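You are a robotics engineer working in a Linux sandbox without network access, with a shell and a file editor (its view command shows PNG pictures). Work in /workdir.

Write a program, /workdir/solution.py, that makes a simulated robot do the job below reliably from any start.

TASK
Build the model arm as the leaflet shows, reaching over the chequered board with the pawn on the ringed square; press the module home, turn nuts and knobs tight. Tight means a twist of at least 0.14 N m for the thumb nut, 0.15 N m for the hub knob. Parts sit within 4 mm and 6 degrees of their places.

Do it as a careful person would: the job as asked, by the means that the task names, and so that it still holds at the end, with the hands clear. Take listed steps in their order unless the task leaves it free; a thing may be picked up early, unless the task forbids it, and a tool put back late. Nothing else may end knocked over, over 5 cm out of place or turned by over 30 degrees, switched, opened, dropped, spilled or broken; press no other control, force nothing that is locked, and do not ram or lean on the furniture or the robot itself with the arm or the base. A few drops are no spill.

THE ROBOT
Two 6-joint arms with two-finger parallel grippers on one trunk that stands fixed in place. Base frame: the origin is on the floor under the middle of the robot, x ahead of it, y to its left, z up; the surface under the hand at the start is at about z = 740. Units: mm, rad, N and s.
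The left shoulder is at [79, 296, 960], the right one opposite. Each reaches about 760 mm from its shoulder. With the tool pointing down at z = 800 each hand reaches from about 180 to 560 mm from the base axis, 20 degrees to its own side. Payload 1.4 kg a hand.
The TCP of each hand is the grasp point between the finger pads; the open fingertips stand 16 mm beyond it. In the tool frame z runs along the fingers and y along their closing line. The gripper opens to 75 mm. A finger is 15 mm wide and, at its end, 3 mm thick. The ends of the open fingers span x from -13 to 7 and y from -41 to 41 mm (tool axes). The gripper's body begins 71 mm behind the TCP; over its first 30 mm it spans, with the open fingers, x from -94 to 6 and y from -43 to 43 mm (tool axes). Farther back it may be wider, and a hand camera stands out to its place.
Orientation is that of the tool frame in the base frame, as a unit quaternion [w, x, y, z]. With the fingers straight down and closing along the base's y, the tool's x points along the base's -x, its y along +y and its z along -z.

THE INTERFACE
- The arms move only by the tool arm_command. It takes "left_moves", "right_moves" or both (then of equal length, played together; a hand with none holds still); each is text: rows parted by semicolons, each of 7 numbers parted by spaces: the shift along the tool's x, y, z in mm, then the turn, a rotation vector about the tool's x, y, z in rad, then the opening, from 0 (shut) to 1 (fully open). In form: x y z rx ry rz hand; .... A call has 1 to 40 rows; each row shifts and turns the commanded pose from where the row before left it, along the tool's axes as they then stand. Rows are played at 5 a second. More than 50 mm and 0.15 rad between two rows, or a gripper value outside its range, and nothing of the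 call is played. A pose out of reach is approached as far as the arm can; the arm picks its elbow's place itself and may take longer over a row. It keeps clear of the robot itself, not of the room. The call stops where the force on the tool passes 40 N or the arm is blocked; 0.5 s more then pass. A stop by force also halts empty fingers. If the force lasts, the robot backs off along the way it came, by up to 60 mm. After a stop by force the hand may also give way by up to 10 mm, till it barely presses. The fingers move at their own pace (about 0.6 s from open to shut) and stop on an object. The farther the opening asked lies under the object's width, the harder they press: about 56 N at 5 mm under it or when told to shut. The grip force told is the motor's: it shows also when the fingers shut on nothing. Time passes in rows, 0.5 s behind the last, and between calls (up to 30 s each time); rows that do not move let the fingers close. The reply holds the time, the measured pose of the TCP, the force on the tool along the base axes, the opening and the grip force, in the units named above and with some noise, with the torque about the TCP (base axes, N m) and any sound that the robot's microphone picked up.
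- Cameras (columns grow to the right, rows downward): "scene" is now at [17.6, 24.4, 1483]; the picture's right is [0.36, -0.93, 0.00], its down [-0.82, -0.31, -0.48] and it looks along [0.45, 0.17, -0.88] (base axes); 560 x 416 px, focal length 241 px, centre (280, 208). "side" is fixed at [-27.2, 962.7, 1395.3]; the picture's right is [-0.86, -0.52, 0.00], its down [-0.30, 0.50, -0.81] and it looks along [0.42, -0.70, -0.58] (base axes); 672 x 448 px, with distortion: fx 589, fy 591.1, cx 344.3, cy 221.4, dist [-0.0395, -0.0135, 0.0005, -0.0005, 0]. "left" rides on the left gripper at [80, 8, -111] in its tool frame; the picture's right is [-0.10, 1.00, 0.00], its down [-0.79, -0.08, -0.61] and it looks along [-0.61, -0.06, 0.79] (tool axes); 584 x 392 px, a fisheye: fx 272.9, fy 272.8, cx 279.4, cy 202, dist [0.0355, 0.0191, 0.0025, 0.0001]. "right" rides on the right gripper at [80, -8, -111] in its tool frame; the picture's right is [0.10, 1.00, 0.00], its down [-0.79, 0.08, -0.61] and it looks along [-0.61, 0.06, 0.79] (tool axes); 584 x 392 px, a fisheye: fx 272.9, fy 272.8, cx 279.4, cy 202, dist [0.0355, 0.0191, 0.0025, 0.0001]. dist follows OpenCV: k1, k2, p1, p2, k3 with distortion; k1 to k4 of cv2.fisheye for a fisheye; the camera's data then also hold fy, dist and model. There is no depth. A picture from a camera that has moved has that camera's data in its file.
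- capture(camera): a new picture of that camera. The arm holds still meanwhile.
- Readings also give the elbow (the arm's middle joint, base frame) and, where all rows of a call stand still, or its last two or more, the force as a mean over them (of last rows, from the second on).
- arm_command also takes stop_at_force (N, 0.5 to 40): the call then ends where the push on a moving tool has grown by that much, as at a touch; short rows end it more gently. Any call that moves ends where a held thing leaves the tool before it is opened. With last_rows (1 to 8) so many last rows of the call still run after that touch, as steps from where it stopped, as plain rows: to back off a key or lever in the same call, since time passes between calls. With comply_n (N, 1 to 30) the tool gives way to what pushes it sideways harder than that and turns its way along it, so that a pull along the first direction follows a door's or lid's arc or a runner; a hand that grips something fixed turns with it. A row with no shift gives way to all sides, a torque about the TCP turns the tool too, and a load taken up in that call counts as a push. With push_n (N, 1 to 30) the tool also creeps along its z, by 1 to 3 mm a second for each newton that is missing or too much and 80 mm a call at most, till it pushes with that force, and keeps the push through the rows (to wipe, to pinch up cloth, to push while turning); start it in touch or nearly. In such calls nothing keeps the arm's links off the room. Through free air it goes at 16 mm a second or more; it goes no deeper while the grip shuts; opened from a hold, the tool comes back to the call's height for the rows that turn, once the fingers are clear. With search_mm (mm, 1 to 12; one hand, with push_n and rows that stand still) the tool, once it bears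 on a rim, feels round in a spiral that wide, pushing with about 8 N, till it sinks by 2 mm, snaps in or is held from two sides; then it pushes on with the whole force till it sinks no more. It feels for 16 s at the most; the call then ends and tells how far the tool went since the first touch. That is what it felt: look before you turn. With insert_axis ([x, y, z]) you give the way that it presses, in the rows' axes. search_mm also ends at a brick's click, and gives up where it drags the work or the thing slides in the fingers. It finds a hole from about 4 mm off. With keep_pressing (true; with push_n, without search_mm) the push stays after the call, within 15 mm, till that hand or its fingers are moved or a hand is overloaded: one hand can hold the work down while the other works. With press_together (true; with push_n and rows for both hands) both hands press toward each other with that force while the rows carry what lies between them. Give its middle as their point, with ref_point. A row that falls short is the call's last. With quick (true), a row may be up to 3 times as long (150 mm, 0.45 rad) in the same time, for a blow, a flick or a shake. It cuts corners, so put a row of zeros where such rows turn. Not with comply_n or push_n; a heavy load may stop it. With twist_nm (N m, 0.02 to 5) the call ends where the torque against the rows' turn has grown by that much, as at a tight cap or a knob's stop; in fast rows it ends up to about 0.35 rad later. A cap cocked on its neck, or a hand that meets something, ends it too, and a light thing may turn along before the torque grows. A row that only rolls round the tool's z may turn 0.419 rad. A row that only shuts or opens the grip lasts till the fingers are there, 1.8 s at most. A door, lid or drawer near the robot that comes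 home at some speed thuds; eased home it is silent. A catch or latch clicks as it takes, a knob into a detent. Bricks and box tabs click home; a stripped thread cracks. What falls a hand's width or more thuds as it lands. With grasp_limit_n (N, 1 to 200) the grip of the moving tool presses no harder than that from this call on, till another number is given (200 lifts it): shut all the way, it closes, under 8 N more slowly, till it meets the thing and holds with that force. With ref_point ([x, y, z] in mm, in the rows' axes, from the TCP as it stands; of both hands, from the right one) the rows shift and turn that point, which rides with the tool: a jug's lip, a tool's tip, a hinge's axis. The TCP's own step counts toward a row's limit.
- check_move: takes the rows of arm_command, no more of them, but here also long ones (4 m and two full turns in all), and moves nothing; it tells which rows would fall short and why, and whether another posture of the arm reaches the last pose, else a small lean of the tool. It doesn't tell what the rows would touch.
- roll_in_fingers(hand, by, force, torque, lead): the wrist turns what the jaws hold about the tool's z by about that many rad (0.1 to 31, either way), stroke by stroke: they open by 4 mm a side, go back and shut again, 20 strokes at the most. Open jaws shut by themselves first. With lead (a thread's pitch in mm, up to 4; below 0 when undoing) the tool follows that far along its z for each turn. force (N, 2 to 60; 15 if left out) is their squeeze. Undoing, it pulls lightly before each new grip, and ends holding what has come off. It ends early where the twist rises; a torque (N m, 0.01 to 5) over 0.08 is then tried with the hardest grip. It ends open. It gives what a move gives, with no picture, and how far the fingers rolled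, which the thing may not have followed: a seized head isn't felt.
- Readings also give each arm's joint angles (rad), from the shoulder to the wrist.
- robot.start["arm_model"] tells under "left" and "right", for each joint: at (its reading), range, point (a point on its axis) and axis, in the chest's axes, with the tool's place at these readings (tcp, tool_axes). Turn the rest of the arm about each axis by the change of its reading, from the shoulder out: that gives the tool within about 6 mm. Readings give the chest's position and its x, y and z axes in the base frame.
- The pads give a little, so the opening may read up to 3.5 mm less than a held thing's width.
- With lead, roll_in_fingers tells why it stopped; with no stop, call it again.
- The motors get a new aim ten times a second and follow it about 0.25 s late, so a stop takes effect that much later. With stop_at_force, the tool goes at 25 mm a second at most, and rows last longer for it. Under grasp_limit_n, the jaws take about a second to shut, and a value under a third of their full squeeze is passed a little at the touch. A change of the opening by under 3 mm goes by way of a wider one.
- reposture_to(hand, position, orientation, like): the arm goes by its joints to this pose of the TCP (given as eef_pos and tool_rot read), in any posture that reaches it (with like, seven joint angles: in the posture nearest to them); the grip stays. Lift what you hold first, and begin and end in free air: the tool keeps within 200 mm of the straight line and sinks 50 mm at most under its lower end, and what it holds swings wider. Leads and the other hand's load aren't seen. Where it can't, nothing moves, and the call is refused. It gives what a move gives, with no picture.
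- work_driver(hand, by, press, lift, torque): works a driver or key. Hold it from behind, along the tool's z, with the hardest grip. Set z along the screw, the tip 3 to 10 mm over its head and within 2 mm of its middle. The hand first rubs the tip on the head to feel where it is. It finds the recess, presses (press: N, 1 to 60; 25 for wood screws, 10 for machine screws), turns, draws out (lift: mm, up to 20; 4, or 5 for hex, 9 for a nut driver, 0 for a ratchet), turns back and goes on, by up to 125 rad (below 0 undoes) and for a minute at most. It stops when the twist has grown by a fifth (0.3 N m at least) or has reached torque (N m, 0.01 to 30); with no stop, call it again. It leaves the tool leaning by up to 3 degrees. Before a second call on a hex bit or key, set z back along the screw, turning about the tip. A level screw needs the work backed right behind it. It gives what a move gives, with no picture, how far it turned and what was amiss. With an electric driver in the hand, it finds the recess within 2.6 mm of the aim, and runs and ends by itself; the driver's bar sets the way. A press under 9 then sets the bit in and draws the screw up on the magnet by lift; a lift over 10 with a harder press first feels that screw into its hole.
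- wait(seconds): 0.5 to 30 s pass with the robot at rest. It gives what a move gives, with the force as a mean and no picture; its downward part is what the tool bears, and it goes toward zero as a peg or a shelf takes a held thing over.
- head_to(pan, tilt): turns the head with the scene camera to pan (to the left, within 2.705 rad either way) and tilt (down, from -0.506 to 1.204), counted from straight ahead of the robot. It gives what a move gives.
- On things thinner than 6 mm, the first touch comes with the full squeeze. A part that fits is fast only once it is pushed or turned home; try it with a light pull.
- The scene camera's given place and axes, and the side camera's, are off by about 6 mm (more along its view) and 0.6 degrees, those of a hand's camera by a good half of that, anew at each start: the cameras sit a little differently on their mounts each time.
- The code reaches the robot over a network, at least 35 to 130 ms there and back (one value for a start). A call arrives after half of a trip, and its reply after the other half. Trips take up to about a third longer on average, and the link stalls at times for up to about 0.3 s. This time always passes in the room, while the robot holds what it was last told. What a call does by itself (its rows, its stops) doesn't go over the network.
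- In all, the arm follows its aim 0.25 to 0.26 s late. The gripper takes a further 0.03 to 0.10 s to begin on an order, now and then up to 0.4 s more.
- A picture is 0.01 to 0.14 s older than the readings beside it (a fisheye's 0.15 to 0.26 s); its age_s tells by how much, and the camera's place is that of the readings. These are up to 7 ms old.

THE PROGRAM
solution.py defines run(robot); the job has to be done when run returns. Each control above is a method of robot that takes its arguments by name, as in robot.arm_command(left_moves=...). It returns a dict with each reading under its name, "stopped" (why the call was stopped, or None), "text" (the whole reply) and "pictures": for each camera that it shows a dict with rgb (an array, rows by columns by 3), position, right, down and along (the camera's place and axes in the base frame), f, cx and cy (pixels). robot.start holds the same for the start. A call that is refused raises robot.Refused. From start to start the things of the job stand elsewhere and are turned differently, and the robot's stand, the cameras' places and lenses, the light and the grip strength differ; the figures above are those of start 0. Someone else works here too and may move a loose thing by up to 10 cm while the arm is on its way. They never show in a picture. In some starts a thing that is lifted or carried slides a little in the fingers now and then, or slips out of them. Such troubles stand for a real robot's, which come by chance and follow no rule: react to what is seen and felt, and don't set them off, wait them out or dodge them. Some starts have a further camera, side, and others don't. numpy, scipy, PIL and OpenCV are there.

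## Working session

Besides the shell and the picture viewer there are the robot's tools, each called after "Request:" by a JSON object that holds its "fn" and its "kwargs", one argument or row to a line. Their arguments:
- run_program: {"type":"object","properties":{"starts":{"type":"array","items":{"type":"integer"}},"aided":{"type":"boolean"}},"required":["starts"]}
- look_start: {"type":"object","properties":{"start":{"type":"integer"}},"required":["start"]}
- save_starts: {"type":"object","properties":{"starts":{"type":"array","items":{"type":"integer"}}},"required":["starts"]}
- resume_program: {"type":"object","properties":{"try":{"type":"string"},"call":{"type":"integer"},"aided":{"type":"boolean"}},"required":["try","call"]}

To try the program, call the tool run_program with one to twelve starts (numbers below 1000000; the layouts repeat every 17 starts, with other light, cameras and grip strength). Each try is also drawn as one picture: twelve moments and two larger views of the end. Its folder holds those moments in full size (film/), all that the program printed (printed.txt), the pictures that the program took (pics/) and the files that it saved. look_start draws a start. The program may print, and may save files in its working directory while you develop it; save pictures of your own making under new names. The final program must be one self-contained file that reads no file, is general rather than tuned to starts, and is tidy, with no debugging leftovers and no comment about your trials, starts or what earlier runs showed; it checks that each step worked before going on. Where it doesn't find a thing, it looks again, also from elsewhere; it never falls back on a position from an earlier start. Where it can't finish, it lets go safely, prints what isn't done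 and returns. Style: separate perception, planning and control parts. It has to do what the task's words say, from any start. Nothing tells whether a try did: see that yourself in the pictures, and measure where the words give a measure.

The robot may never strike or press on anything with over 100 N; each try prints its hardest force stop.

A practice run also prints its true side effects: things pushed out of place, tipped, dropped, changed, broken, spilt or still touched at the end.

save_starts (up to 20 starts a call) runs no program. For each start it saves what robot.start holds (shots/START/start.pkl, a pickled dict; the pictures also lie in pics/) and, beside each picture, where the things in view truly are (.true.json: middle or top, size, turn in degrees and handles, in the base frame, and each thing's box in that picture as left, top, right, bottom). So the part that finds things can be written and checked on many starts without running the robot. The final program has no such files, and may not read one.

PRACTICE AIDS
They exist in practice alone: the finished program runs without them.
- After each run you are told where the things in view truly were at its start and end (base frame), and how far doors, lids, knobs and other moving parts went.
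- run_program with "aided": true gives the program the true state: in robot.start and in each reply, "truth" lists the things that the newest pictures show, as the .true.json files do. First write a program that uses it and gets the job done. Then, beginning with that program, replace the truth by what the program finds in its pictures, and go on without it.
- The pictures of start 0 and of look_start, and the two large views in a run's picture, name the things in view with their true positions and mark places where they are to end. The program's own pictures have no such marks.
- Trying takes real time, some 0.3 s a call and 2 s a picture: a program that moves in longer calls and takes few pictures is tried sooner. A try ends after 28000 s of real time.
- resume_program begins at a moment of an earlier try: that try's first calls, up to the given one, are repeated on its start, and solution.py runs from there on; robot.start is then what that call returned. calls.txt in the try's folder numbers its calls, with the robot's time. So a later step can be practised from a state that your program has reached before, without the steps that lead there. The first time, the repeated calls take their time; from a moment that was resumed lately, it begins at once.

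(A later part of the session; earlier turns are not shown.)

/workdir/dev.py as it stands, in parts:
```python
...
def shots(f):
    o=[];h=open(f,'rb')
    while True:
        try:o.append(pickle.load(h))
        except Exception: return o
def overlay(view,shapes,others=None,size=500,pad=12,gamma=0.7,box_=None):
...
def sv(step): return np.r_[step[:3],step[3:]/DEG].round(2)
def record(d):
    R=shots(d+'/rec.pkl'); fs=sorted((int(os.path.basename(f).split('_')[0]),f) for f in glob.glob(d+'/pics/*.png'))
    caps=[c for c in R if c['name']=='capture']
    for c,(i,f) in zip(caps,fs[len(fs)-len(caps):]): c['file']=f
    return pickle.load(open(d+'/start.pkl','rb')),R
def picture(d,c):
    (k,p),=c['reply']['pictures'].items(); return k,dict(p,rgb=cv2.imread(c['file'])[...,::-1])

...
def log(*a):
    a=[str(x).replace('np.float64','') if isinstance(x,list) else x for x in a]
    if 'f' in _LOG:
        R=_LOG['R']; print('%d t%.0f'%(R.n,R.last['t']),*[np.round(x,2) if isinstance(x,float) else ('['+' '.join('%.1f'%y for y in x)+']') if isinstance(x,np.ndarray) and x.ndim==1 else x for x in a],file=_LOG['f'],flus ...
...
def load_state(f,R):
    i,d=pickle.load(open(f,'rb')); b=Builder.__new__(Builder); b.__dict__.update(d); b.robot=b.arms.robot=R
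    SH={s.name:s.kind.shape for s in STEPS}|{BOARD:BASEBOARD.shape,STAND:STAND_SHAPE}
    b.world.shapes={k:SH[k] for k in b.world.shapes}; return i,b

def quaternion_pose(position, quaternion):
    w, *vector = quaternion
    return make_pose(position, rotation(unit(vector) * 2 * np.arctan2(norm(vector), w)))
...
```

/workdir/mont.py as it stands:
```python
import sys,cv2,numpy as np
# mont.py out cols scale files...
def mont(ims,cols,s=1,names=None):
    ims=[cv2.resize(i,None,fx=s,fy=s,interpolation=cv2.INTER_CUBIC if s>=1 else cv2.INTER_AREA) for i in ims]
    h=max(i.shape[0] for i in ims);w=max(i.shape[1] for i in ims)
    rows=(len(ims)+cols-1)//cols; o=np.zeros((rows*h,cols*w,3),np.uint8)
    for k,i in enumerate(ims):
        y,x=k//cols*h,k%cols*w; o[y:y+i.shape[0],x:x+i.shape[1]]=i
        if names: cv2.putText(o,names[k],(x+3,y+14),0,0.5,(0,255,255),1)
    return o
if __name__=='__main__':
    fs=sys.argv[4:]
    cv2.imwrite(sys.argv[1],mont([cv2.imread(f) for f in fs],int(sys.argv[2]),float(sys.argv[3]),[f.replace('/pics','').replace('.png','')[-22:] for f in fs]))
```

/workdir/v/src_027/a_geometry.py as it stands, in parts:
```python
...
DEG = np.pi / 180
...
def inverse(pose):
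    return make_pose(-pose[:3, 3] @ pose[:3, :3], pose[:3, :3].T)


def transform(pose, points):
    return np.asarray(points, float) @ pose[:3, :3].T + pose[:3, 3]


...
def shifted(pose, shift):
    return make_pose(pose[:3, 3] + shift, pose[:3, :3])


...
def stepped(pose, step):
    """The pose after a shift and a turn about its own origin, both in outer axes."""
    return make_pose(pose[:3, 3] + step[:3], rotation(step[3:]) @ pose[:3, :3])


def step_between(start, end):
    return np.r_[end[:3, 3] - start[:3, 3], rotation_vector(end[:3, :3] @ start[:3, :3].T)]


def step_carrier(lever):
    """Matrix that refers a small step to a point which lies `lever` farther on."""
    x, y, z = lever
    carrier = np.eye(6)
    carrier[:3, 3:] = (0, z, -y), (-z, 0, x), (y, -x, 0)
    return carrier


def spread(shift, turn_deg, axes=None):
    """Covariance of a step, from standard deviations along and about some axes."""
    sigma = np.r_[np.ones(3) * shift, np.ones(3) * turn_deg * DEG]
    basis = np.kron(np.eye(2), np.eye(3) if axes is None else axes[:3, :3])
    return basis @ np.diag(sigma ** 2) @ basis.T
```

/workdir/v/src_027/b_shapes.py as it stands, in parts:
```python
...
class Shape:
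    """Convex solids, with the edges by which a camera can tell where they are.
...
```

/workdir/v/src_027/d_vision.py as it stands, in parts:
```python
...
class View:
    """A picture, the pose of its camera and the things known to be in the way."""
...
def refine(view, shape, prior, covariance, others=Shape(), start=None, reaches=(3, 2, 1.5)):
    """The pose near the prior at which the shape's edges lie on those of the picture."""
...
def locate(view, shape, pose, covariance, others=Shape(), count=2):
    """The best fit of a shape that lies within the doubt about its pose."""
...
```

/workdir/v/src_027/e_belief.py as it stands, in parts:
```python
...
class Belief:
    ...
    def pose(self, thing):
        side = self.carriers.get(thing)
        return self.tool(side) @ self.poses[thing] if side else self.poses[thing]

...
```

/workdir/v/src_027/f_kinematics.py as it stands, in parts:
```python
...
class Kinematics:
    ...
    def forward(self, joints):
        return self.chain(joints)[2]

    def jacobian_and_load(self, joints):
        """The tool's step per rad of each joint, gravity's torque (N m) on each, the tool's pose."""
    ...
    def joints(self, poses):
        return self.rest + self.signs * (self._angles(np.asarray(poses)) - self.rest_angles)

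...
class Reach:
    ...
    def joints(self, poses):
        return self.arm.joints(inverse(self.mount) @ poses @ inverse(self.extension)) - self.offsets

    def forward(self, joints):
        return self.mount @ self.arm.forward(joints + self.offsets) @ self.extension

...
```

```bash
cd /workdir; awk '$1>=85 && $1<=191' runs/027_start31/log.txt | grep -vE "truth|   push |pushes|baseboard" | sed -e 's/cost=np.float64([0-9.]*), //' -e "s/across='y', width=12, tip=1.2, //" -E -e 's/([0-9]\.[0-9]{2})[0-9]+/\1/g' | cut -c1-175;  awk '$1>=590 && $1<=606' runs/027_start31/log.txt | grep -vE "truth|   push |pushes|baseboard" | sed -E -e 's/([0-9]\.[0-9]{2})[0-9]+/\1/g' | cut -c1-175
```

```text
85 t159    candidate 0 0.94 135 [672.2 192.4 740.0]
85 t159 found push rod [672.2 192.4 740.0] [0.0 0.0 1.0]
85 t159 == fetch push rod left 3.25 Grip(x=0, y=0, swing=0.41, roll=0.22) [385.0 485.0 740.0]
87 t172   see push rod 0.83/0.83 n104 s0 [-0.0 0.3 0.0 0.0 -0.0 0.1] 
88 t173   descend [-0.4 -0.2 10.6 -0.1 -0.1 -0.1] 1.01
89 t174   descend [-0.1 1.2 2.4 0.3 0.1 0.2] 0.81
90 t175   descend [0.7 1.1 0.1 0.3 -0.1 0.2] 1.56
91 t176   shut 0.0 12
91 t176 SETBACK push rod the fingers have missed the part
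94 t179 == fetch push rod left 3.25 Grip(x=0, y=0, swing=0.41, roll=0.22) [385.0 485.0 740.0]
96 t189   see push rod 0.15/0.85 n102 s1 [0.2 -0.1 0.1 0.0 -0.0 -0.0] [22.1 1.2 0.2 -0.0 -0.0 6.8]
96 t189   UPSET push rod
96 t189 SETBACK push rod the part has moved
98 t191  push? 6.23 [694.1 193.8] 92.76
98 t191  push left [703.6 151.2 756.0] [-40.2 -1.9 0.7] [0.5 0.0 -0.8] [0.0 -1.0 -0.0]
100 t208   see push rod 0.82/0.82 n85 s1 [0.2 -0.0 0.1 0.0 -0.0 -0.1] 
102 t210   descend [0.3 -0.2 7.9 -0.1 -0.1 -0.1] 0.43
103 t211   descend [-0.5 0.1 3.6 -0.0 0.0 -0.1] 0.27
104 t212   descend [-0.4 0.1 -1.1 -0.1 0.1 -0.1] 0.64
114 t229    candidate 0 0.92 132 [663.1 192.8 740.0]
114 t229 found push rod [663.1 192.8 740.0] [0.0 0.0 1.0]
114 t229 == fetch push rod left 3.69 Grip(x=-25, y=0, swing=0.41, roll=0.22) [482.5 -40.0 740.0]
116 t245   see push rod 0.86/0.86 n85 s0 [-0.1 0.2 0.0 0.0 0.0 -0.1] 
118 t248   descend [0.2 0.3 7.6 0.2 0.2 -0.3] 0.55
119 t248   descend [-0.5 0.9 3.5 0.2 0.0 -0.2] -0.35
120 t249   descend [-1.5 1.1 -0.8 -0.1 0.1 0.1] 2.99
121 t250   shut 0.0 12
121 t250 SETBACK push rod the fingers have missed the part
124 t254 == fetch push rod left 3.69 Grip(x=-25, y=0, swing=0.41, roll=0.22) [482.5 -40.0 740.0]
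126 t266   see push rod 0.26/0.85 n87 s0 [0.2 0.0 0.1 0.0 -0.0 -0.0] [17.8 -1.1 0.0 0.0 -0.0 -0.1]
126 t266   UPSET push rod
126 t266 SETBACK push rod the part has moved
128 t269 == fetch push rod left 3.7 Grip(x=0, y=0, swing=0.62, roll=0.22) [482.5 -40.0 740.0]
130 t280   see push rod 0.82/0.82 n106 s0 [0.0 0.2 0.1 0.0 -0.0 0.0] 
131 t281   descend [1.6 0.6 13.9 0.1 -0.3 -0.0] 1.2
132 t282   descend [0.0 0.4 3.7 0.1 -0.0 -0.1] 0.77
133 t283   descend [0.3 -0.0 0.4 0.0 -0.3 -0.1] 4.46
134 t284   descend [0.2 0.4 0.2 -0.1 -0.1 0.3] 2.3
135 t285   shut 0.0 12
135 t285 SETBACK push rod the fingers have missed the part
138 t290 == fetch push rod left 3.69 Grip(x=0, y=0, swing=0.62, roll=0.22) [482.5 -40.0 740.0]
140 t300   see push rod 0.23/0.84 n97 s1 [-0.2 0.2 -0.2 0.0 0.0 -0.1] [8.9 0.2 0.3 -0.0 -0.1 2.4]
140 t300   UPSET push rod
140 t300 SETBACK push rod the part has moved
142 t303  push? 5.36 [689.6 192.1] 85.0
142 t303  push left [678.5 113.7 756.6] [7.8 76.9 0.2] [0.3 -0.3 -0.9] [0.6 0.8 -0.0]
144 t325   see push rod 0.90/0.90 n108 s2 [-0.6 0.1 -0.1 -0.0 0.0 0.1] 
146 t327   descend [0.8 -1.1 8.8 0.2 0.1 -0.1] -0.07
147 t328   descend [0.2 0.0 3.0 0.1 0.0 0.1] 0.75
148 t329   descend [-0.2 0.4 -0.9 0.1 -0.1 0.1] -0.28
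160 t351    candidate 0 0.93 133 [695.0 258.0 740.0]
160 t351 found push rod [695.0 258.0 740.0] [0.0 0.0 1.0]
160 t351  push? 5.84 [695.0 258.0] 86.29
160 t351  push left [687.5 178.1 756.5] [6.3 77.5 0.2] [0.4 -0.1 -0.9] [0.3 0.9 -0.0]
162 t373   see push rod 0.81/0.82 n82 s0 [0.5 -0.3 0.0 -0.0 0.0 -0.0] 
164 t376   descend [2.0 -1.5 9.8 -0.1 0.0 -0.1] -0.12
165 t377   descend [0.2 0.6 2.8 -0.0 0.3 0.0] -1.76
166 t378   descend [2.3 0.5 -0.2 -0.0 -0.4 0.1] 2.17
178 t401    candidate 0 0.93 133 [698.2 335.2 740.0]
178 t401 found push rod [698.2 335.2 740.0] [0.0 0.0 1.0]
178 t401 == fetch push rod left 3.4 Grip(x=0, y=0, swing=0.62, roll=-0.22) [385.0 485.0 740.0]
180 t414   see push rod 0.85/0.85 n110 s0 [0.5 -0.1 0.1 -0.0 -0.0 -0.1] 
181 t416   descend [0.3 0.8 6.1 0.1 0.0 0.1] 0.51
182 t417   descend [-0.6 -0.3 1.8 0.0 0.2 0.0] 1.08
183 t418   descend [0.9 1.3 -0.2 0.1 -0.1 0.1] 1.19
184 t419   shut 0.0 12
184 t419 SETBACK push rod the fingers have missed the part
187 t423 == fetch push rod left 3.45 Grip(x=0, y=0, swing=0.62, roll=-0.22) [385.0 485.0 740.0]
189 t432   see push rod 0.22/0.78 n113 s18 [1.5 0.0 0.3 -0.0 -0.0 0.1] [14.1 5.0 0.2 -0.0 -0.0 0.9]
189 t432   UPSET push rod
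189 t432 SETBACK push rod the part has moved
191 t434 == pawn  [('left', (0.4), (0, 0, 'y', 9, 10, 0.0, 0.0, 0.0), -12)]
596 t1179    candidate 0 0.92 132 [683.6 343.9 740.0]
596 t1179    candidate 0 0.58 135 [724.9 192.4 740.0]
596 t1179 found push rod [683.6 343.9 740.0] [0.0 0.0 1.0]
596 t1179 == fetch push rod left 2.86 Grip(x=0, y=0, across='y', width=12, tip=1.2, cost=np.float64(1.69), swing=0.41, roll=-0.22) [380.0 280.0 740.0]
598 t1192   see push rod 0.78/0.78 n115 s0 [0.7 -0.2 0.1 -0.0 -0.0 -0.2] 
599 t1194   descend [1.8 -0.5 8.7 -0.0 0.0 0.1] 0.07
600 t1195   descend [-0.2 1.1 3.6 0.0 0.1 0.2] -0.48
601 t1196   descend [-0.8 0.2 0.4 -0.1 0.1 -0.3] 0.93
602 t1197   descend [0.4 0.3 0.2 -0.1 0.1 -0.3] 1.82
603 t1198   shut 10.8 12
606 t1206   line [-1.8 -1.0 6.1 0.1 0.4 0.1] 1.25
```

```bash
cd /workdir; grep -B3 "baseboard is not" runs/027_start*/log.txt | cut -c1-210 | grep -v truth; python - <<'EOF'
from dev import *
ims=[]
for d,n in (('runs/027_start45',790),('runs/027_start73',218)):
    start,R=record(d); F=shots(d+'/fits.pkl')
    c=[c for c in R if c['n']==n][0]; k,p=picture(d,c); f=[f for f in F if f[0]==n][0]
    v=View(p,f[2]); v.hand=Shape(f[5])
    ims.append(overlay(v,[BASEBOARD.shape.at(f[3])],size=640,box_=(292,196,292))[100:540])
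cv2.imwrite('v/a.png',np.hstack(ims))
EOF
```

```text
runs/027_start40/log.txt-217 t348 SETBACK first thumb nut the fingers have missed the part
runs/027_start40/log.txt-220 t353  stroke left 200.0 0.0
runs/027_start40/log.txt-222 t354   see baseboard 0.15/0.15 n680 s2 [-0.2 0.3 0.5 -0.1 0.1 -0.2] 
runs/027_start40/log.txt:222 t354 SETBACK first thumb nut the baseboard is not where it was
--
runs/027_start45/log.txt-786 t1424   shut 20.9 22
runs/027_start45/log.txt-788 t1432   TEXT right hand out of reach, approached as far as the arm can: row 21 (row 21: the arm can't take that pose from this posture; short by 21.0 mm and 0.14 rad)
runs/027_start45/log.txt-790 t1435   see baseboard 0.23/0.34 n382 s10 [-2.3 1.7 -0.1 0.4 0.2 -0.2] [-2.6 -8.3 0.8 -0.1 -0.1 -1.6]
runs/027_start45/log.txt:790 t1435 SETBACK model gripper the baseboard is not where it was
--
runs/027_start46/log.txt-65 t115   touch [0.5 1.3 -1.6 0.3 -0.1 0.3] -0.06
runs/027_start46/log.txt-68 t118 == fetch push rod left 2.25 Grip(x=25, y=0, across='y', width=12, tip=1.2, cost=np.float64(1.3), swing=0.0, roll=-0.22) [307.5 477.5 740.0]
runs/027_start46/log.txt-71 t136   see baseboard 0.37/0.38 n686 s10 [-2.0 -3.6 2.9 0.2 0.7 -0.1] 
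runs/027_start46/log.txt:71 t136 SETBACK push rod the baseboard is not where it was
--
runs/027_start73/log.txt-214 t533   descend [0.1 -0.7 -1.2 -0.2 0.1 -0.0] 0.71
runs/027_start73/log.txt-215 t534   shut 6.8 8
runs/027_start73/log.txt-218 t542   see baseboard 0.20/0.28 n841 s5 [0.8 1.7 -0.3 0.0 -0.1 -0.0] [-10.3 8.9 0.5 0.0 0.0 2.0]
runs/027_start73/log.txt:218 t542 SETBACK driver board the baseboard is not where it was
```

View /workdir/v/a.png

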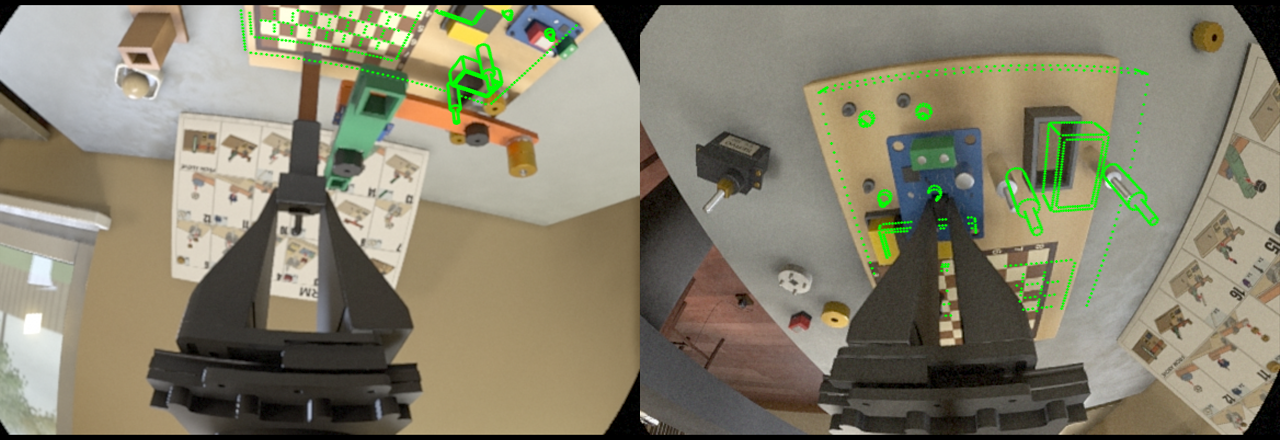

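```bash
cd /workdir; cat rec.py; python - <<'EOF'
from dev import *
for d,n,side in (('runs/027_start45',790,'right'),('runs/027_start73',218,'left'),('runs/027_start46',71,'left')):
    start,R=record(d)
    for c in R:
        if n-2<=c['n']<=n+2:
            r=c['reply']; mv=c['kw'].get(side+'_moves','') if 'kw' in c else ''
            print(c['n'],c['name'],r['t'],r[side+'_eef_pos'],r[side+'_joint angles'],r[side+'_force'],len(mv.split(';')),[p.get('age_s') for p in r.get('pictures',{}).values()])
            if c['n']==n-1: print('    ',mv.split(';')[-6:])
    print()
EOF
```

```text
"""Development only: records every call and reply."""
import pickle,time
class Rec:
    def __init__(s,robot):
        s._r=robot; s.start=robot.start; s.Refused=robot.Refused; s.tag=''; s._f=open('rec.pkl','wb'); s.n=0; s.last=robot.start; s.cap=1e9; s.truth=None
        pickle.dump(robot.start,open('start.pkl','wb'))
    def __getattr__(s,name):
        def call(**kw):
            if s.last['t']>s.cap: raise s.Late()
            r=getattr(s._r,name)(**kw); s.n+=1
            if 't' in r: s.last=r
            s.truth=r.get('truth')
            if name!='capture':
                x=[l for l in r['text'].split('\n') if not l.startswith(('stops so far','t:','left_','right_','left joints','right joints','chest','head pan'))]
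                if x and 'log' in s.__dict__: s.log('  TEXT',' | '.join(x)[:400])
            q=dict(r); q['pictures']={k:{a:b for a,b in p.items() if a!='rgb'} for k,p in r.get('pictures',{}).items()}
            pickle.dump(dict(n=s.n,name=name,kw=kw,tag=s.tag,reply=q),s._f); s._f.flush()
            return r
        return call
788 arm_command 1431.6 [476.3, 17.5, 1015.6] [0.702, 0.946, 0.0, 0.314, 1.4, 1.817, 0.333] [-1.5, -1.4, -1.1] 28 []
789 arm_command 1435.0 [458.9, 45.5, 969.6] [0.829, 0.852, 0.0, 0.714, 1.169, 2.112, 0.712] [-2.8, -4.9, -3.4] 14 []
     [' 1.38377 4.10008 0.57084 0.01727 -0.01994 0.02960 0.00000', ' 1.51505 4.06618 0.47139 0.01727 -0.01994 0.02960 0.00000', ' 1.40687 2.88073 0.07509 0.01117 -0.01643 0.02258 0.00000', ' 1.47233 2.84875 0.01944 0.01117 -0.01643 0.02258 0.00000', ' 1.33968 2.26974 -0.16021 0.00812 -0.01367 0.01805 0.00000', ' 0.00000 0.00000 0.00000 0.00000 -0.00000 0.00000 0.00000']Traceback (most recent call last):
  File "<stdin>", line 7, in <module>
KeyError: 't'
```

```bash
cd /workdir; python - <<'EOF'
from dev import *
for d,n,side in (('runs/027_start45',790,'right'),('runs/027_start73',218,'left'),('runs/027_start46',71,'left')):
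    start,R=record(d)
    for c in R:
        if n-3<=c['n']<=n+1:
            r=c['reply']; mv=c['kw'].get(side+'_moves','') if 'kw' in c else ''
            print(c['n'],c['name'],r.get('t'),r.get(side+'_eef_pos'),r.get(side+'_joint angles'),r.get(side+'_force'),len(mv.split(';')),[(p.get('age_s'),np.round(p['position'],1)) for p in r.get('pictures',{}).values()])
            if c['n']==n-1:
                T=quaternion_pose(r[side+'_eef_pos'],r[side+'_tool_rot']); print('    cam',transform(T,(80,8 if side=='left' else -8,-111)))
                print(np.array([[float(x) for x in row.split()] for row in mv.split(';')])[-12:,:6])
    print()
EOF
```

```text
787 arm_command 1426.7 [535.7, -142.9, 898.2] [0.152, 0.976, 0.0, 0.778, 1.309, 0.819, -1.243] [0.8, 0.2, -0.5] 10 []
788 arm_command 1431.6 [476.3, 17.5, 1015.6] [0.702, 0.946, 0.0, 0.314, 1.4, 1.817, 0.333] [-1.5, -1.4, -1.1] 28 []
789 arm_command 1435.0 [458.9, 45.5, 969.6] [0.829, 0.852, 0.0, 0.714, 1.169, 2.112, 0.712] [-2.8, -4.9, -3.4] 14 []
    cam [ 327.64   45.56 1009.05]
[[-0.01  1.94  0.82  0.01 -0.01  0.01]
 [ 0.37  3.26  0.93  0.02 -0.01  0.02]
 [ 0.45  3.26  0.88  0.02 -0.01  0.02]
 [ 0.53  3.27  0.82  0.02 -0.01  0.02]
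 [ 0.61  3.26  0.77  0.02 -0.01  0.02]
 [ 1.25  4.13  0.67  0.02 -0.02  0.03]
 [ 1.38  4.1   0.57  0.02 -0.02  0.03]
 [ 1.52  4.07  0.47  0.02 -0.02  0.03]
 [ 1.41  2.88  0.08  0.01 -0.02  0.02]
 [ 1.47  2.85  0.02  0.01 -0.02  0.02]
 [ 1.34  2.27 -0.16  0.01 -0.01  0.02]
 [ 0.    0.    0.    0.   -0.    0.  ]]
790 capture None None None None 1 [(0.195, array([ 326.8,   45.5, 1009.1]))]
791 arm_command 1436.9 [456.2, 43.7, 958.2] [0.831, 0.867, 0.0, 0.724, 1.176, 2.11, 0.717] [-6.2, -7.5, -2.9] 5 []

215 arm_command 534.2 [385.8, 418.9, 758.5] [-0.323, 0.78, 0.0, 1.679, 0.754, 1.569, -0.22] [-1.6, -0.2, 1.9] 1 []
216 arm_command 535.2 [384.0, 417.9, 771.2] [-0.323, 0.754, 0.0, 1.67, 0.798, 1.569, -0.22] [0.7, 0.3, -1.7] 2 []
217 arm_command 542.4 [528.9, 137.9, 814.8] [0.412, 1.283, 0.0, 0.452, 1.466, 1.562, -1.197] [4.0, -2.0, 0.7] 32 []
    cam [546.32 215.82 926.2 ]
[[-4.44 13.48 -0.1   0.   -0.    0.  ]
 [-4.44 13.48 -0.1   0.   -0.    0.  ]
 [-1.42  4.82  0.67  0.   -0.    0.  ]
 [-1.42  4.82  0.67  0.   -0.    0.  ]
 [-1.42  4.82  0.67  0.   -0.    0.  ]
 [-1.42  4.82  0.67  0.   -0.    0.  ]
 [-0.54  2.21  0.77 -0.    0.    0.  ]
 [-0.54  2.21  0.77 -0.    0.    0.  ]
 [-0.54  2.21  0.77 -0.    0.    0.  ]
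 [-0.22  1.04  0.53 -0.    0.    0.  ]
 [-0.22  1.04  0.53 -0.    0.    0.  ]
 [ 0.    0.    0.   -0.    0.    0.  ]]
218 capture None None None None 1 [(0.21, array([545.8, 215.5, 925.8]))]
219 arm_command 543.9 [527.3, 138.5, 811.8] [0.412, 1.302, 0.0, 0.428, 1.484, 1.562, -1.197] [4.0, -2.2, 1.1] 2 []

68 arm_command 118.1 [297.5, 466.2, 934.6] [-0.613, 0.375, 0.0, 1.59, 1.311, 1.566, 0.002] [-0.3, -0.3, 0.0] 1 []
69 arm_command 129.1 [297.4, 466.3, 934.7] [-0.613, 0.375, 0.0, 1.59, 1.311, 1.566, 0.002] [0.4, 1.1, 0.2] 1 []
70 arm_command 136.2 [649.9, 187.9, 785.1] [0.019, 1.485, 0.0, 0.293, 1.136, 1.196, 1.784] [1.7, 0.0, 0.4] 32 []
    cam [628.5  154.36 916.26]
[[-6.34  3.59 13.32 -0.02 -0.01 -0.01]
 [-6.44  4.21 13.27 -0.02 -0.01 -0.01]
 [-6.39  3.92 13.38 -0.02 -0.01 -0.01]
 [-6.48  4.55 13.31 -0.02 -0.01 -0.01]
 [-6.42  4.26 13.43 -0.02 -0.01 -0.01]
 [-3.25  2.44  6.67 -0.01 -0.   -0.  ]
 [-3.24  2.37  6.71 -0.01 -0.   -0.  ]
 [-3.23  2.3   6.74 -0.01 -0.   -0.  ]
 [-3.21  2.23  6.77 -0.01 -0.   -0.  ]
 [-6.39  4.93 13.16 -0.02 -0.   -0.01]
 [-2.44  1.91  4.95 -0.01 -0.   -0.  ]
 [ 0.    0.    0.   -0.    0.   -0.  ]]
71 capture None None None None 1 [(0.216, array([627.7, 153.1, 915.7]))]
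72 arm_command 137.6 [655.1, 188.3, 792.7] [0.017, 1.478, 0.0, 0.283, 1.129, 1.196, 1.785] [-2.4, 0.4, 0.2] 2 []
```

```bash
cd /workdir; sed -n 75,209p src/d_vision.py; cat t58.py
```

```text
    def edge_maps(self):
        """For each direction of an edge's normal, how clearly (0 to 255) each pixel shows one."""
        smooth = cv2.GaussianBlur(self.image, (0, 0), 0.8)
        dx, dy = (cv2.Sobel(smooth, cv2.CV_32F, a, 1 - a, scale=1 / 8) for a in (1, 0))
        xx, xy, yy = (cv2.transform(a * b, np.ones((1, 3))) for a, b in ((dx, dx), (dx, dy), (dy, dy)))
        around = cv2.dilate(xx + yy, np.ones((3, 3)))
        floor = np.float32((2.5 * self.grain) ** 2) + 0.3 * (xx + yy) + 0.7 * around
        maps = []
        for angle in np.arange(EDGE_DIRECTIONS, dtype=np.float32) * (2 * np.pi / EDGE_DIRECTIONS):
            aligned = (xx - yy) * np.cos(angle) + 2 * xy * np.sin(angle)
            maps.append(cv2.convertScaleAbs(np.maximum(2 * aligned - xx - yy, 0) / floor, alpha=255))
        return np.array(maps)

    def visible_edges(self, shape, others):
        """The edge samples of a placed shape that show, with their pixels and normals."""
        edges = shape.edges_from(self.eye)
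        edges = edges[self.contains(self.project(edges[:, :3]))]
        for blocker, margin in ((self.hand, 1.2), (shape, -0.05), (others, -0.3)):
            edges = edges[~blocker.hides(edges[:, :3], self.eye, margin)]
        pixels = self.project(edges[:, :3])
        along = unit(self.project(edges[:, :3] + 0.1 * edges[:, 3:6]) - pixels)
        return edges, pixels, along[:, ::-1] * (1, -1)

    def nearest_edges(self, edges, pixels, normals, reach):
        """How far along its normal each sample finds an edge, and how clear (0 to 1) that is."""
        offsets = np.arange(-reach - 1.5, reach + 1.6, 0.5)
        path = pixels[:, None] + normals[:, None] * offsets[:, None]
        along = (normals[:, ::-1] * (1, -1))[:, None]
        profile = sum(self.colours(path + along * aside, cv2.INTER_CUBIC)
                      for aside in (-1.2, 0, 1.2)) / 3
        slope = (profile[:, 4:] + profile[:, 3:-1] - profile[:, 1:-3] - profile[:, :-4]) / 3
        strength = norm(slope)
        brighter = ((self.project(edges[:, :3] + 0.1 * edges[:, 6:9]) - pixels) * normals).sum(1)
        before, here, after = strength[:, :-2], strength[:, 1:-1], strength[:, 2:]
        offsets = offsets[3:-3]
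        peak = (here >= before) & (here > after) & (here > 2 * self.grain)
        peak &= slope[:, 1:-1].sum(2) * brighter[:, None] >= 0
        best = (peak * np.sqrt(here) * np.exp(-(offsets / reach) ** 2)).argmax(1)
        before, here, after, peak = (a[np.arange(len(best)), best]
                                     for a in (before, here, after, peak))
        fraction = np.clip((after - before) / (2 * here - before - after + 1e-6), -1, 1)
        return offsets[best] + fraction / 4, peak * here ** 2 / (here ** 2 + (4 * self.grain) ** 2)


@dataclass
class Fit:
    pose: np.ndarray
    covariance: np.ndarray
    support: float
    samples: int
    surprise: float
    good: bool = False


def match_edges(view, shape, pose, others, reach):
    """Pairs of model points and picture edges: points, normals, places, clarity, weights."""
    edges, pixels, normals = view.visible_edges(shape.at(pose), others)
    offsets = clarity = np.zeros(0)
    if len(edges):
        offsets, clarity = view.nearest_edges(edges, pixels, normals, reach)
    return (transform(inverse(pose), edges[:, :3]), normals, (pixels * normals).sum(1) + offsets,
            clarity, edges[:, 9])


def refine(view, shape, prior, covariance, others=Shape(), start=None, reaches=(3, 2, 1.5)):
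    """The pose near the prior at which the shape's edges lie on those of the picture."""
    pose = prior if start is None else start
    stiffness = np.linalg.inv(covariance)
    for reach in reaches:
        local, normals, places, clarity, weights = match_edges(view, shape, pose, others, reach)
        rows = np.einsum("nij,nj->ni", step_rates(view, transform(pose, local), pose[:3, 3]), normals)
        for scale in (0.6 * reach, 0.4 * reach, 0.3 * reach):
            error = places - (view.project(transform(pose, local)) * normals).sum(1)
            trust = weights * clarity / (1 + (error / scale) ** 2) ** 1.5 / EDGE_SIGMA ** 2
            normal = stiffness + rows.T @ (rows * trust[:, None])
            pull = stiffness @ step_between(pose, prior) + rows.T @ (trust * error)
            pose = stepped(pose, np.linalg.solve(normal, pull))
    support = (weights * np.sqrt(clarity) * np.exp(-(error / 0.9) ** 2)).sum() / (weights.sum() + 3)
    step = step_between(prior, pose)
    return Fit(pose, np.linalg.inv(normal), support, len(local), step @ stiffness @ step)


def step_rates(view, points, pivot):
    """Pixels per unit of a step about a pivot, for each point, as N x 6 x 2."""
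    rates = view.pixel_rates(points)
    return np.concatenate([rates, np.cross((points - pivot)[..., None], rates, axis=1)], 1)


def search(view, shape, pose, covariance, others, count=2, points=110):
    """Rough poses within the doubt at which the shape lies on edges, with their scores."""
    edges, pixels, normals = view.visible_edges(shape.at(pose), others)
    if len(edges) < 10:
        return []
    weight = np.cumsum(edges[:, 9])
    keep = np.searchsorted(weight, (np.arange(points) + 0.5) / points * weight[-1])
    root = np.linalg.cholesky(covariance)
    motion = np.einsum("ik,nij->kjn", root, step_rates(view, edges[keep, :3], pose[:3, 3]))
    axes, sizes, modes = np.linalg.svd(motion.reshape(6, -1) / np.sqrt(points), full_matrices=False)
    modes = (modes * np.sqrt(points)).astype(np.float32)
    maps = view.edge_maps
    turn = np.arctan2(normals[keep, 1], normals[keep, 0]) / np.pi
    layer = np.rint(turn * len(maps)).astype(np.int32) % len(maps) * maps[0].size
    origin = pixels[keep].T.ravel().astype(np.float32) + 0.5

    def scores_of(trials):
        column, row = np.split((origin + trials.astype(np.float32) @ modes).astype(np.int32), 2, 1)
        return maps.take(layer + row * maps.shape[2] + column, mode="clip").mean(1) / 255

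    random = np.random.default_rng(0)
    matter = sizes > 0.6
    number = int(np.clip(12 * np.prod(np.maximum(1.6 * sizes, 1)), 150, 24000))
    trials = random.normal(size=(number, 6)) * 1.25 * sizes * matter
    for scatter in (1.3, 0.7, 0):
        scores = np.concatenate([scores_of(part) for part in np.array_split(trials, 8)])
        order = np.argsort(0.003 * ((trials / sizes) ** 2).sum(1) - scores)[:200]
        leaders = []
        while len(order) and len(leaders) < 12:
            leaders.append(order[0])
            order = order[norm(trials[order] - trials[order[0]]) > 3]
        offspring = random.normal(size=(len(leaders), min(number // 8, 90), 6)) * scatter * matter
        offspring[:, 0] = 0
        best, trials = trials[leaders], (trials[leaders][:, None] + offspring).reshape(-1, 6)
    return [(score, stepped(pose, root @ axes @ (trial / sizes)))
            for score, trial in zip(scores[leaders], best[:count])]


def locate(view, shape, pose, covariance, others=Shape(), count=2):
    """The best fit of a shape that lies within the doubt about its pose."""
    starts = [pose] + [start for _, start in search(view, shape, pose, covariance, others, count)]
    marks, fits = shape.edges[::5, :3], []
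    for start in starts:
        pixels = view.project(transform(start, marks))
        if all(norm(view.project(transform(fit.pose, marks)) - pixels).mean() > 1.2 for fit in fits):
            fits.append(refine(view, shape, pose, covariance, others, start))
    return max(fits, key=lambda fit: fit.support - 0.002 * fit.surprise)
from t40 import *
def true_cam(run,n,big=True):
    d='runs/'+run; st,R=record(d); F=[f for f in shots(d+'/fits.pkl') if f[0]==n and f[1]==BOARD][0]
    c=[c for c in R if c['n']==n][0]; k,p=picture(d,c); v=View(p,F[2]); v.hand=Shape(F[5])
    L=step_carrier(F[3][:3,3]-v.eye); best=None; rg=np.random.default_rng(0)
    for i in range(40):
        P=stepped(F[3],L@(rg.normal(size=6)*np.r_[9,9,9,np.full(3,2*DEG)])*(i>0))
        f=locate(v,BASEBOARD.shape,P,L@spread(6,1.5)@L.T,count=4)
        if not best or f.support>best.support: best=f
        if best.support>.65: break
    best=refine(v,BASEBOARD.shape,best.pose,spread(30,10))
    tb=[t for t in c['reply']['truth'] if 'cheq' in t['name']][0]; TB=level_pose(*tb['centre'][:2],740,yaw_of(F[3]))
    cam=TB@inverse(best.pose)@v.pose
    print(run,n,'sup %.2f'%best.support,'true-believed',sv(step_between(v.pose,F[3]@inverse(best.pose)@v.pose)),'true-read',sv(step_between(View(p).pose,cam)),p.get('age_s'))
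if __name__=='__main__':
  for a in sys.argv[1:]:
    r,s,*ns=a.split(':')
    for n in ns: true_cam('%s_start%s'%(r,s),int(n))
```

```bash
cd /workdir; cat > t74.py <<'EOF'
from dev import *
def go(run,ns):
  d='runs/'+run; st,R=record(d); FF=shots(d+'/fits.pkl'); _,b=load_state(d+'/state_36.pkl',None)
  for c in R:
    n=c['n']
    if c['name']!='capture' or not ns[0]<=n<=ns[1]: continue
    F=[f for f in FF if f[0]==n and f[1]==BOARD]
    if not F: continue
    F=F[0]; k,p=picture(d,c); v=View(p,F[2]); v.hand=Shape(F[5])
    L=step_carrier(F[3][:3,3]-v.eye); best=None; rg=np.random.default_rng(0)
    for i in range(40):
        P=stepped(F[3],L@(rg.normal(size=6)*np.r_[9,9,9,np.full(3,2*DEG)])*(i>0))
        f=locate(v,BASEBOARD.shape,P,L@spread(6,1.5)@L.T,count=4)
        if not best or f.support>best.support: best=f
        if best.support>.62: break
    best=refine(v,BASEBOARD.shape,best.pose,spread(30,10))
    cam=b.belief.pose(BOARD)@inverse(best.pose)@v.pose; M=inverse(b.belief.poses[CAMERAS[k]]); arm=b.arms.kinematics[k]
    q=np.array([r for r in R if r['n']<n and 't' in r['reply']][-1]['reply'][k+'_joint angles'])[MOVING_JOINTS]
    print(run,n,'sup %.2f n%d'%(best.support,best.samples),'true-bel',sv(step_between(v.pose@M,cam@M)),'true-read',sv(step_between(arm.forward(q),cam@M)))
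    print('      read',q.round(3),'bel',(arm.joints(v.pose@M)-q).round(3),'true',(arm.joints(cam@M)-q).round(3))
np.set_printoptions(precision=3)
for a in sys.argv[1:]:
    r,s,*ns=a.split(':'); go('%s_start%s'%(r,s),[int(n) for n in ns])
EOF
python t74.py 027:73:205:245 027:45:779:790 027:46:71:90
```

```text
027_start73 209 sup 0.83 n1115 true-bel [ 0.21 -0.2   0.22 -0.05 -0.01  0.12] true-read [-3.35 -6.68  1.28 -1.33 -3.53  0.89]
      read [0.447 1.019 0.972 0.969 1.679 0.394] bel [ 0.017 -0.082  0.154 -0.134  0.013  0.029] true [ 0.017 -0.082  0.152 -0.132  0.013  0.031]
027_start73 211 sup 0.75 n797 true-bel [-2.4   1.29  1.67  0.13  0.19 -0.17] true-read [-0.68  7.4   1.36  1.56 -3.9   0.69]
      read [-0.33   0.702  1.672  0.827  1.567 -0.222] bel [-0.015 -0.053  0.078 -0.101  0.     0.   ] true [-0.018 -0.06   0.083 -0.097  0.003 -0.006]
027_start73 218 sup 0.73 n1012 true-bel [ 6.11 -5.23 11.02 -1.3  -2.61 -0.31] true-read [ 2.35 -9.86 10.13 -2.52 -6.21  0.78]
      read [ 0.412  1.283  0.452  1.466  1.562 -1.197] bel [ 0.013 -0.171  0.337 -0.232  0.006  0.031] true [ 0.017 -0.212  0.369 -0.274  0.004  0.03 ]
027_start73 225 sup 0.71 n1330 true-bel [ 0.18  0.45 -0.58  0.06 -0.04 -0.04] true-read [-4.36 -5.73  1.95 -1.38 -3.36  0.93]
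      read [ 0.464  0.962  0.754  1.114  1.555 -0.026] bel [ 0.017 -0.109  0.199 -0.153  0.015  0.031] true [ 0.016 -0.109  0.202 -0.156  0.016  0.029]
027_start73 236 sup 0.82 n828 true-bel [-0.44  0.61  0.49  0.02  0.11  0.13] true-read [ 0.15 -1.65 -0.65 -0.11 -4.05  1.  ]
      read [0.141 0.672 1.74  0.792 1.564 0.126] bel [ 0.007 -0.056  0.088 -0.104  0.008  0.023] true [ 0.006 -0.057  0.088 -0.1    0.008  0.023]
027_start73 244 sup 0.74 n965 true-bel [ 1.13 -1.07  3.92 -0.42 -0.93  0.  ] true-read [-2.75 -5.22  3.01 -1.64 -4.53  1.04]
      read [ 0.414  1.253  0.504  1.424  1.567 -1.199] bel [ 0.012 -0.158  0.311 -0.219  0.006  0.03 ] true [ 0.013 -0.18   0.337 -0.241  0.006  0.031]
027_start45 780 sup 0.65 n1486 true-bel [-2.61  1.25  0.94 -0.24  0.18  0.42] true-read [-0.72  1.4   6.14  1.79 -7.35  2.4 ]
      read [ 0.162  0.923  0.965  1.164  0.831 -1.237] bel [-0.005 -0.119  0.207 -0.189 -0.019 -0.051] true [-0.001 -0.123  0.209 -0.179 -0.016 -0.056]
027_start45 790 sup 0.60 n965 true-bel [-2.81 -4.65 -8.88 -1.16  1.11  0.35] true-read [-13.7    9.59  -2.52   1.02  -1.58   2.99]
      read [0.829 0.852 0.714 1.169 2.112 0.712] bel [ 0.036 -0.091  0.156 -0.132  0.006 -0.016] true [ 0.033 -0.097  0.194 -0.141  0.    -0.024]
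027_start46 71 sup 0.79 n765 true-bel [12.18 -0.6  28.78 -0.06 -4.93 -0.19] true-read [12.5  10.61 39.18 -3.39 -6.86  3.8 ]
      read [0.019 1.485 0.293 1.136 1.196 1.784] bel [-0.028 -0.223  0.444 -0.279 -0.042  0.062] true [-0.027 -0.283  0.477 -0.337 -0.044  0.059]
027_start46 78 sup 0.81 n1448 true-bel [-0.75 -1.79  0.19 -0.04 -0.18  0.04] true-read [-3.35 -5.76  1.99 -3.95 -2.31  4.81]
      read [ 0.478  0.756  1.126  1.138  1.604 -0.084] bel [-0.009 -0.074  0.115 -0.104 -0.032  0.08 ] true [-0.005 -0.077  0.12  -0.109 -0.03   0.085]
027_start46 81 sup 0.83 n1353 true-bel [ 0.09  0.13  0.08  0.15 -0.03  0.03] true-read [-1.77  3.56  2.54  0.18 -1.93  1.51]
      read [0.714 0.929 0.831 0.993 1.553 0.021] bel [ 0.013 -0.033  0.055 -0.047  0.015 -0.02 ] true [ 0.013 -0.035  0.059 -0.052  0.013 -0.02 ]
027_start46 84 sup 0.77 n771 true-bel [ 2.95 -0.94 19.69 -0.14 -3.58 -0.24] true-read [ 3.55  9.68 30.67 -3.4  -5.51  3.81]
      read [0.017 1.473 0.34  1.107 1.196 1.775] bel [-0.027 -0.202  0.4   -0.256 -0.041  0.063] true [-0.026 -0.286  0.509 -0.342 -0.045  0.06 ]
027_start46 88 sup 0.84 n484 true-bel [-3.49 -0.14 -1.55 -0.17 -0.05  0.08] true-read [-5.66  2.25  3.86 -4.07 -3.39  4.05]
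      read [ 0.103  1.049  0.62   1.119  1.602 -0.065] bel [-0.022 -0.136  0.245 -0.172 -0.04   0.067] true [-0.022 -0.159  0.294 -0.199 -0.042  0.07 ]
027_start46 90 sup 0.82 n1017 true-bel [ 0.14  0.04  0.46 -0.    0.07  0.07] true-read [-2.58 -0.03  3.77 -4.   -2.85  4.34]
      read [ 0.232  0.916  0.848  1.112  1.613 -0.072] bel [-0.017 -0.105  0.182 -0.14  -0.038  0.071] true [-0.018 -0.103  0.176 -0.136 -0.038  0.072]
```

```bash
cd /workdir; cat src/a_geometry.py | sed -n 1,125p | grep -E "^def |^import|^from|\"\"\"" | head -70; cat > t75.py <<'EOF'
from dev import *
from scipy.optimize import least_squares
def data(run,side,least=450):
    d='runs/'+run; R=shots(d+'/rec.pkl'); FF={}
    for f in shots(d+'/fits.pkl'):
        if f[1]==BOARD: FF.setdefault(f[0],f)
    import re
    NS={}
    for l in open(d+'/log.txt'):
        m=re.match(r'(\d+) t\d+ +see baseboard \S+ n(\d+)',l)
        if m: NS.setdefault(int(m[1]),int(m[2]))
    out=[];last=None
    for c in R:
        if 't' in c['reply']: last=c['reply']
        if c['name']=='capture' and c['kw']['camera']==side and c['n'] in FF and FF[c['n']][4]>.55 and NS[c['n']]>least:
            f=FF[c['n']]; out.append((c['n'],np.array(last[side+'_joint angles'])[MOVING_JOINTS],np.array(last[side+'_eef_pos']),inverse(f[3])@f[2]))
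    _,b=load_state(d+'/state_36.pkl',None)
    return b,out
def model(arm,q,pos,v,kind,lam):
    off,sag,base,ln=np.split(v[:19],[6,12,18])
    J,load,nom=arm.jacobian_and_load(q); dq=off+sag*load
    if kind=='exact':
        T=arm.forward(q+dq); T=stepped(T,step_carrier(T[:3,3]-arm.base)@base)
    else:
        def lin(qq):
            J,_,T=arm.jacobian_and_load(qq); W=np.r_[1e-3,1e-3,1e-3,1,1,1]; A=J*W[:,None]
            return A.T@np.linalg.solve(A@A.T+lam**2*np.eye(6),W*(step_carrier(T[:3,3]-arm.base)@base))
        e=lin(q+dq if kind=='lin2' else q)
        if kind=='true':
            for _ in range(4): e=(e+lin(q+dq+e))/2
        T=arm.forward(q+dq+e)
    return shifted(T,pos-nom[:3,3]+T[:3,2]*ln)
def fit(run,side,kinds):
    b,D=data(run,side); arm=b.arms.kinematics[side]; B0=b.belief.pose(BOARD); M0=b.belief.poses[CAMERAS[side]]
    E=np.array([d[1][2] for d in D]); D=[d for i,d in enumerate(D) if d[1][2]<.75 or i%2==0 or i<12]; E=np.array([d[1][2] for d in D])
    S=np.r_[JOINT_OFFSET,JOINT_SAG,BASE_ERROR,4,.5,.5,.5,np.full(3,.3*DEG),3,3,.5*DEG]; N=np.r_[.7,.7,.7,np.full(3,.13*DEG)]
    for kind,lam in kinds:
        def res(u):
            v=u*S; M=stepped(M0,v[19:25]); B=stepped(B0,np.r_[v[25:27],0,0,0,v[27]])
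            return np.r_[np.concatenate([step_between(model(arm,q,p,v,kind,lam),B@C@inverse(M))/N for n,q,p,C in D]),u]
        r=least_squares(res,np.zeros(len(S)),loss='soft_l1',f_scale=2,max_nfev=12); e=r.fun[:-len(S)].reshape(-1,6)*N; v=r.x*S
        print(run,side,kind,lam,'n',len(D),'cost %.0f'%r.cost,' '.join('[%.1f,%.1f) n%d %.2f'%(a,c,m.sum(),np.sqrt((e[m,:3]**2).sum(1).mean())) for a,c in ((0,.55),(.55,.75),(.75,1.1),(1.1,3)) if (m:=(E>=a)&(E<c)).any()),'off',(v[:6]/DEG).round(1),'sag',(v[6:12]/DEG).round(2),'base',sv(v[12:18]),'len %.1f'%v[18],flush=True)
if __name__=='__main__':
    for run in sys.argv[1:]: fit('027_start'+run,'left',[('exact',0),('lin',0.001),('lin',0.02),('lin2',.001),('true',.001)])
EOF
(python t75.py 73 > /tmp/o1 &  python t75.py 46 > /tmp/o2; wait); cat /tmp/o1 /tmp/o2
```

```text
"""Builds the model arm kit on its chequered baseboard with a two-armed robot.
"""
import contextlib
import itertools
from dataclasses import dataclass, field
from functools import cache, cached_property
import cv2
import numpy as np
from scipy.spatial import ConvexHull
def norm(v):
def unit(v):
def wrap(angle, period=2 * np.pi):
def rotation(vector):
def rotation_vector(matrix):
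def orthonormal(matrix):
def make_pose(position=(0, 0, 0), axes=None):
def level_pose(x=0.0, y=0.0, z=0.0, yaw=0.0):
def inverse(pose):
def transform(pose, points):
def yaw_of(pose):
def tilt_of(pose):
def levelled(pose):
def shifted(pose, shift):
def raised(pose, height):
def turned(pose, vector, pivot):
    """The pose after a turn by a rotation vector about a point."""
def stepped(pose, step):
    """The pose after a shift and a turn about its own origin, both in outer axes."""
def step_between(start, end):
def step_carrier(lever):
    """Matrix that refers a small step to a point which lies `lever` farther on."""
def spread(shift, turn_deg, axes=None):
    """Covariance of a step, from standard deviations along and about some axes."""
027_start73 left exact 0 n 20 cost 73 [0.0,0.6) n2 3.44 [0.6,0.8) n3 1.97 [0.8,1.1) n8 1.26 [1.1,3.0) n7 0.86 off [ 0.   0.5 -0.2 -3.8 -0.1  1.2] sag [-0.    0.03 -0.02  0.47  0.59 -0.  ] base [-16.86   1.27  -0.74   0.4   -0.67  -0.  ] len -2.6
027_start73 left lin 0.001 n 20 cost 77 [0.0,0.6) n2 3.83 [0.6,0.8) n3 1.83 [0.8,1.1) n8 1.29 [1.1,3.0) n7 0.79 off [ 0.2  0.4 -0.1 -3.9 -0.2  1.1] sag [-0.    0.03 -0.02  0.46  0.64 -0.  ] base [-4.82  4.78 -0.5   0.38 -0.73 -0.22] len -2.4
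027_start73 left lin 0.02 n 20 cost 71 [0.0,0.6) n2 3.50 [0.6,0.8) n3 1.59 [0.8,1.1) n8 1.31 [1.1,3.0) n7 0.81 off [ 0.2  0.5 -0.2 -3.8 -0.2  1.1] sag [ 0.    0.04 -0.03  0.43  0.62 -0.  ] base [-16.03   6.94  -0.37   0.36  -0.83  -0.18] len -2.1
027_start73 left lin2 0.001 n 20 cost 77 [0.0,0.6) n2 3.78 [0.6,0.8) n3 1.82 [0.8,1.1) n8 1.29 [1.1,3.0) n7 0.74 off [ 0.2  0.4 -0.2 -3.9 -0.1  1.1] sag [ 0.    0.03 -0.02  0.47  0.62 -0.  ] base [-4.12  5.4  -0.32  0.4  -0.67 -0.24] len -2.4
027_start73 left true 0.001 n 20 cost 77 [0.0,0.6) n2 3.18 [0.6,0.8) n3 2.25 [0.8,1.1) n8 1.27 [1.1,3.0) n7 0.94 off [-0.   0.5 -0.2 -3.9 -0.1  1.2] sag [-0.    0.03 -0.02  0.47  0.57  0.  ] base [-9.15 -2.21 -1.14  0.38 -0.67  0.04] len -3.1
027_start46 left exact 0 n 42 cost 136 [0.6,0.8) n8 2.12 [0.8,1.1) n13 1.67 [1.1,3.0) n21 1.21 off [-0.4  0.1 -0.6 -3.1 -2.6  4.2] sag [-0.    0.07 -0.03  0.53  0.59  0.  ] base [-14.14   5.38  -1.34   0.22  -1.02   0.25] len -0.3
027_start46 left lin 0.001 n 42 cost 95 [0.6,0.8) n8 1.02 [0.8,1.1) n13 1.62 [1.1,3.0) n21 0.83 off [-0.4  0.4 -0.1 -3.6 -2.6  4.2] sag [ 0.    0.05 -0.01  0.49  0.67 -0.  ] base [-13.11   3.32   1.54   0.2   -1.09   0.39] len -0.1
027_start46 left lin 0.02 n 42 cost 102 [0.6,0.8) n8 1.19 [0.8,1.1) n13 1.64 [1.1,3.0) n21 0.83 off [-0.5  0.6 -0.1 -3.6 -2.6  4.2] sag [-0.    0.05 -0.04  0.51  0.65  0.  ] base [-24.22   3.16   2.07   0.19  -1.17   0.51] len -0.1
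027_start46 left lin2 0.001 n 42 cost 97 [0.6,0.8) n8 1.03 [0.8,1.1) n13 1.62 [1.1,3.0) n21 0.80 off [-0.3  0.4 -0.2 -3.6 -2.6  4.2] sag [ 0.    0.04 -0.    0.49  0.68  0.  ] base [-12.42   4.33   1.84   0.26  -1.     0.34] len -0.0
027_start46 left true 0.001 n 42 cost 143 [0.6,0.8) n8 2.14 [0.8,1.1) n13 1.68 [1.1,3.0) n21 1.20 off [-0.2  0.1 -0.6 -3.1 -2.6  4.2] sag [ 0.    0.07 -0.03  0.53  0.58 -0.  ] base [ 0.75  4.09 -1.44  0.23 -1.01  0.22] len -0.3
```

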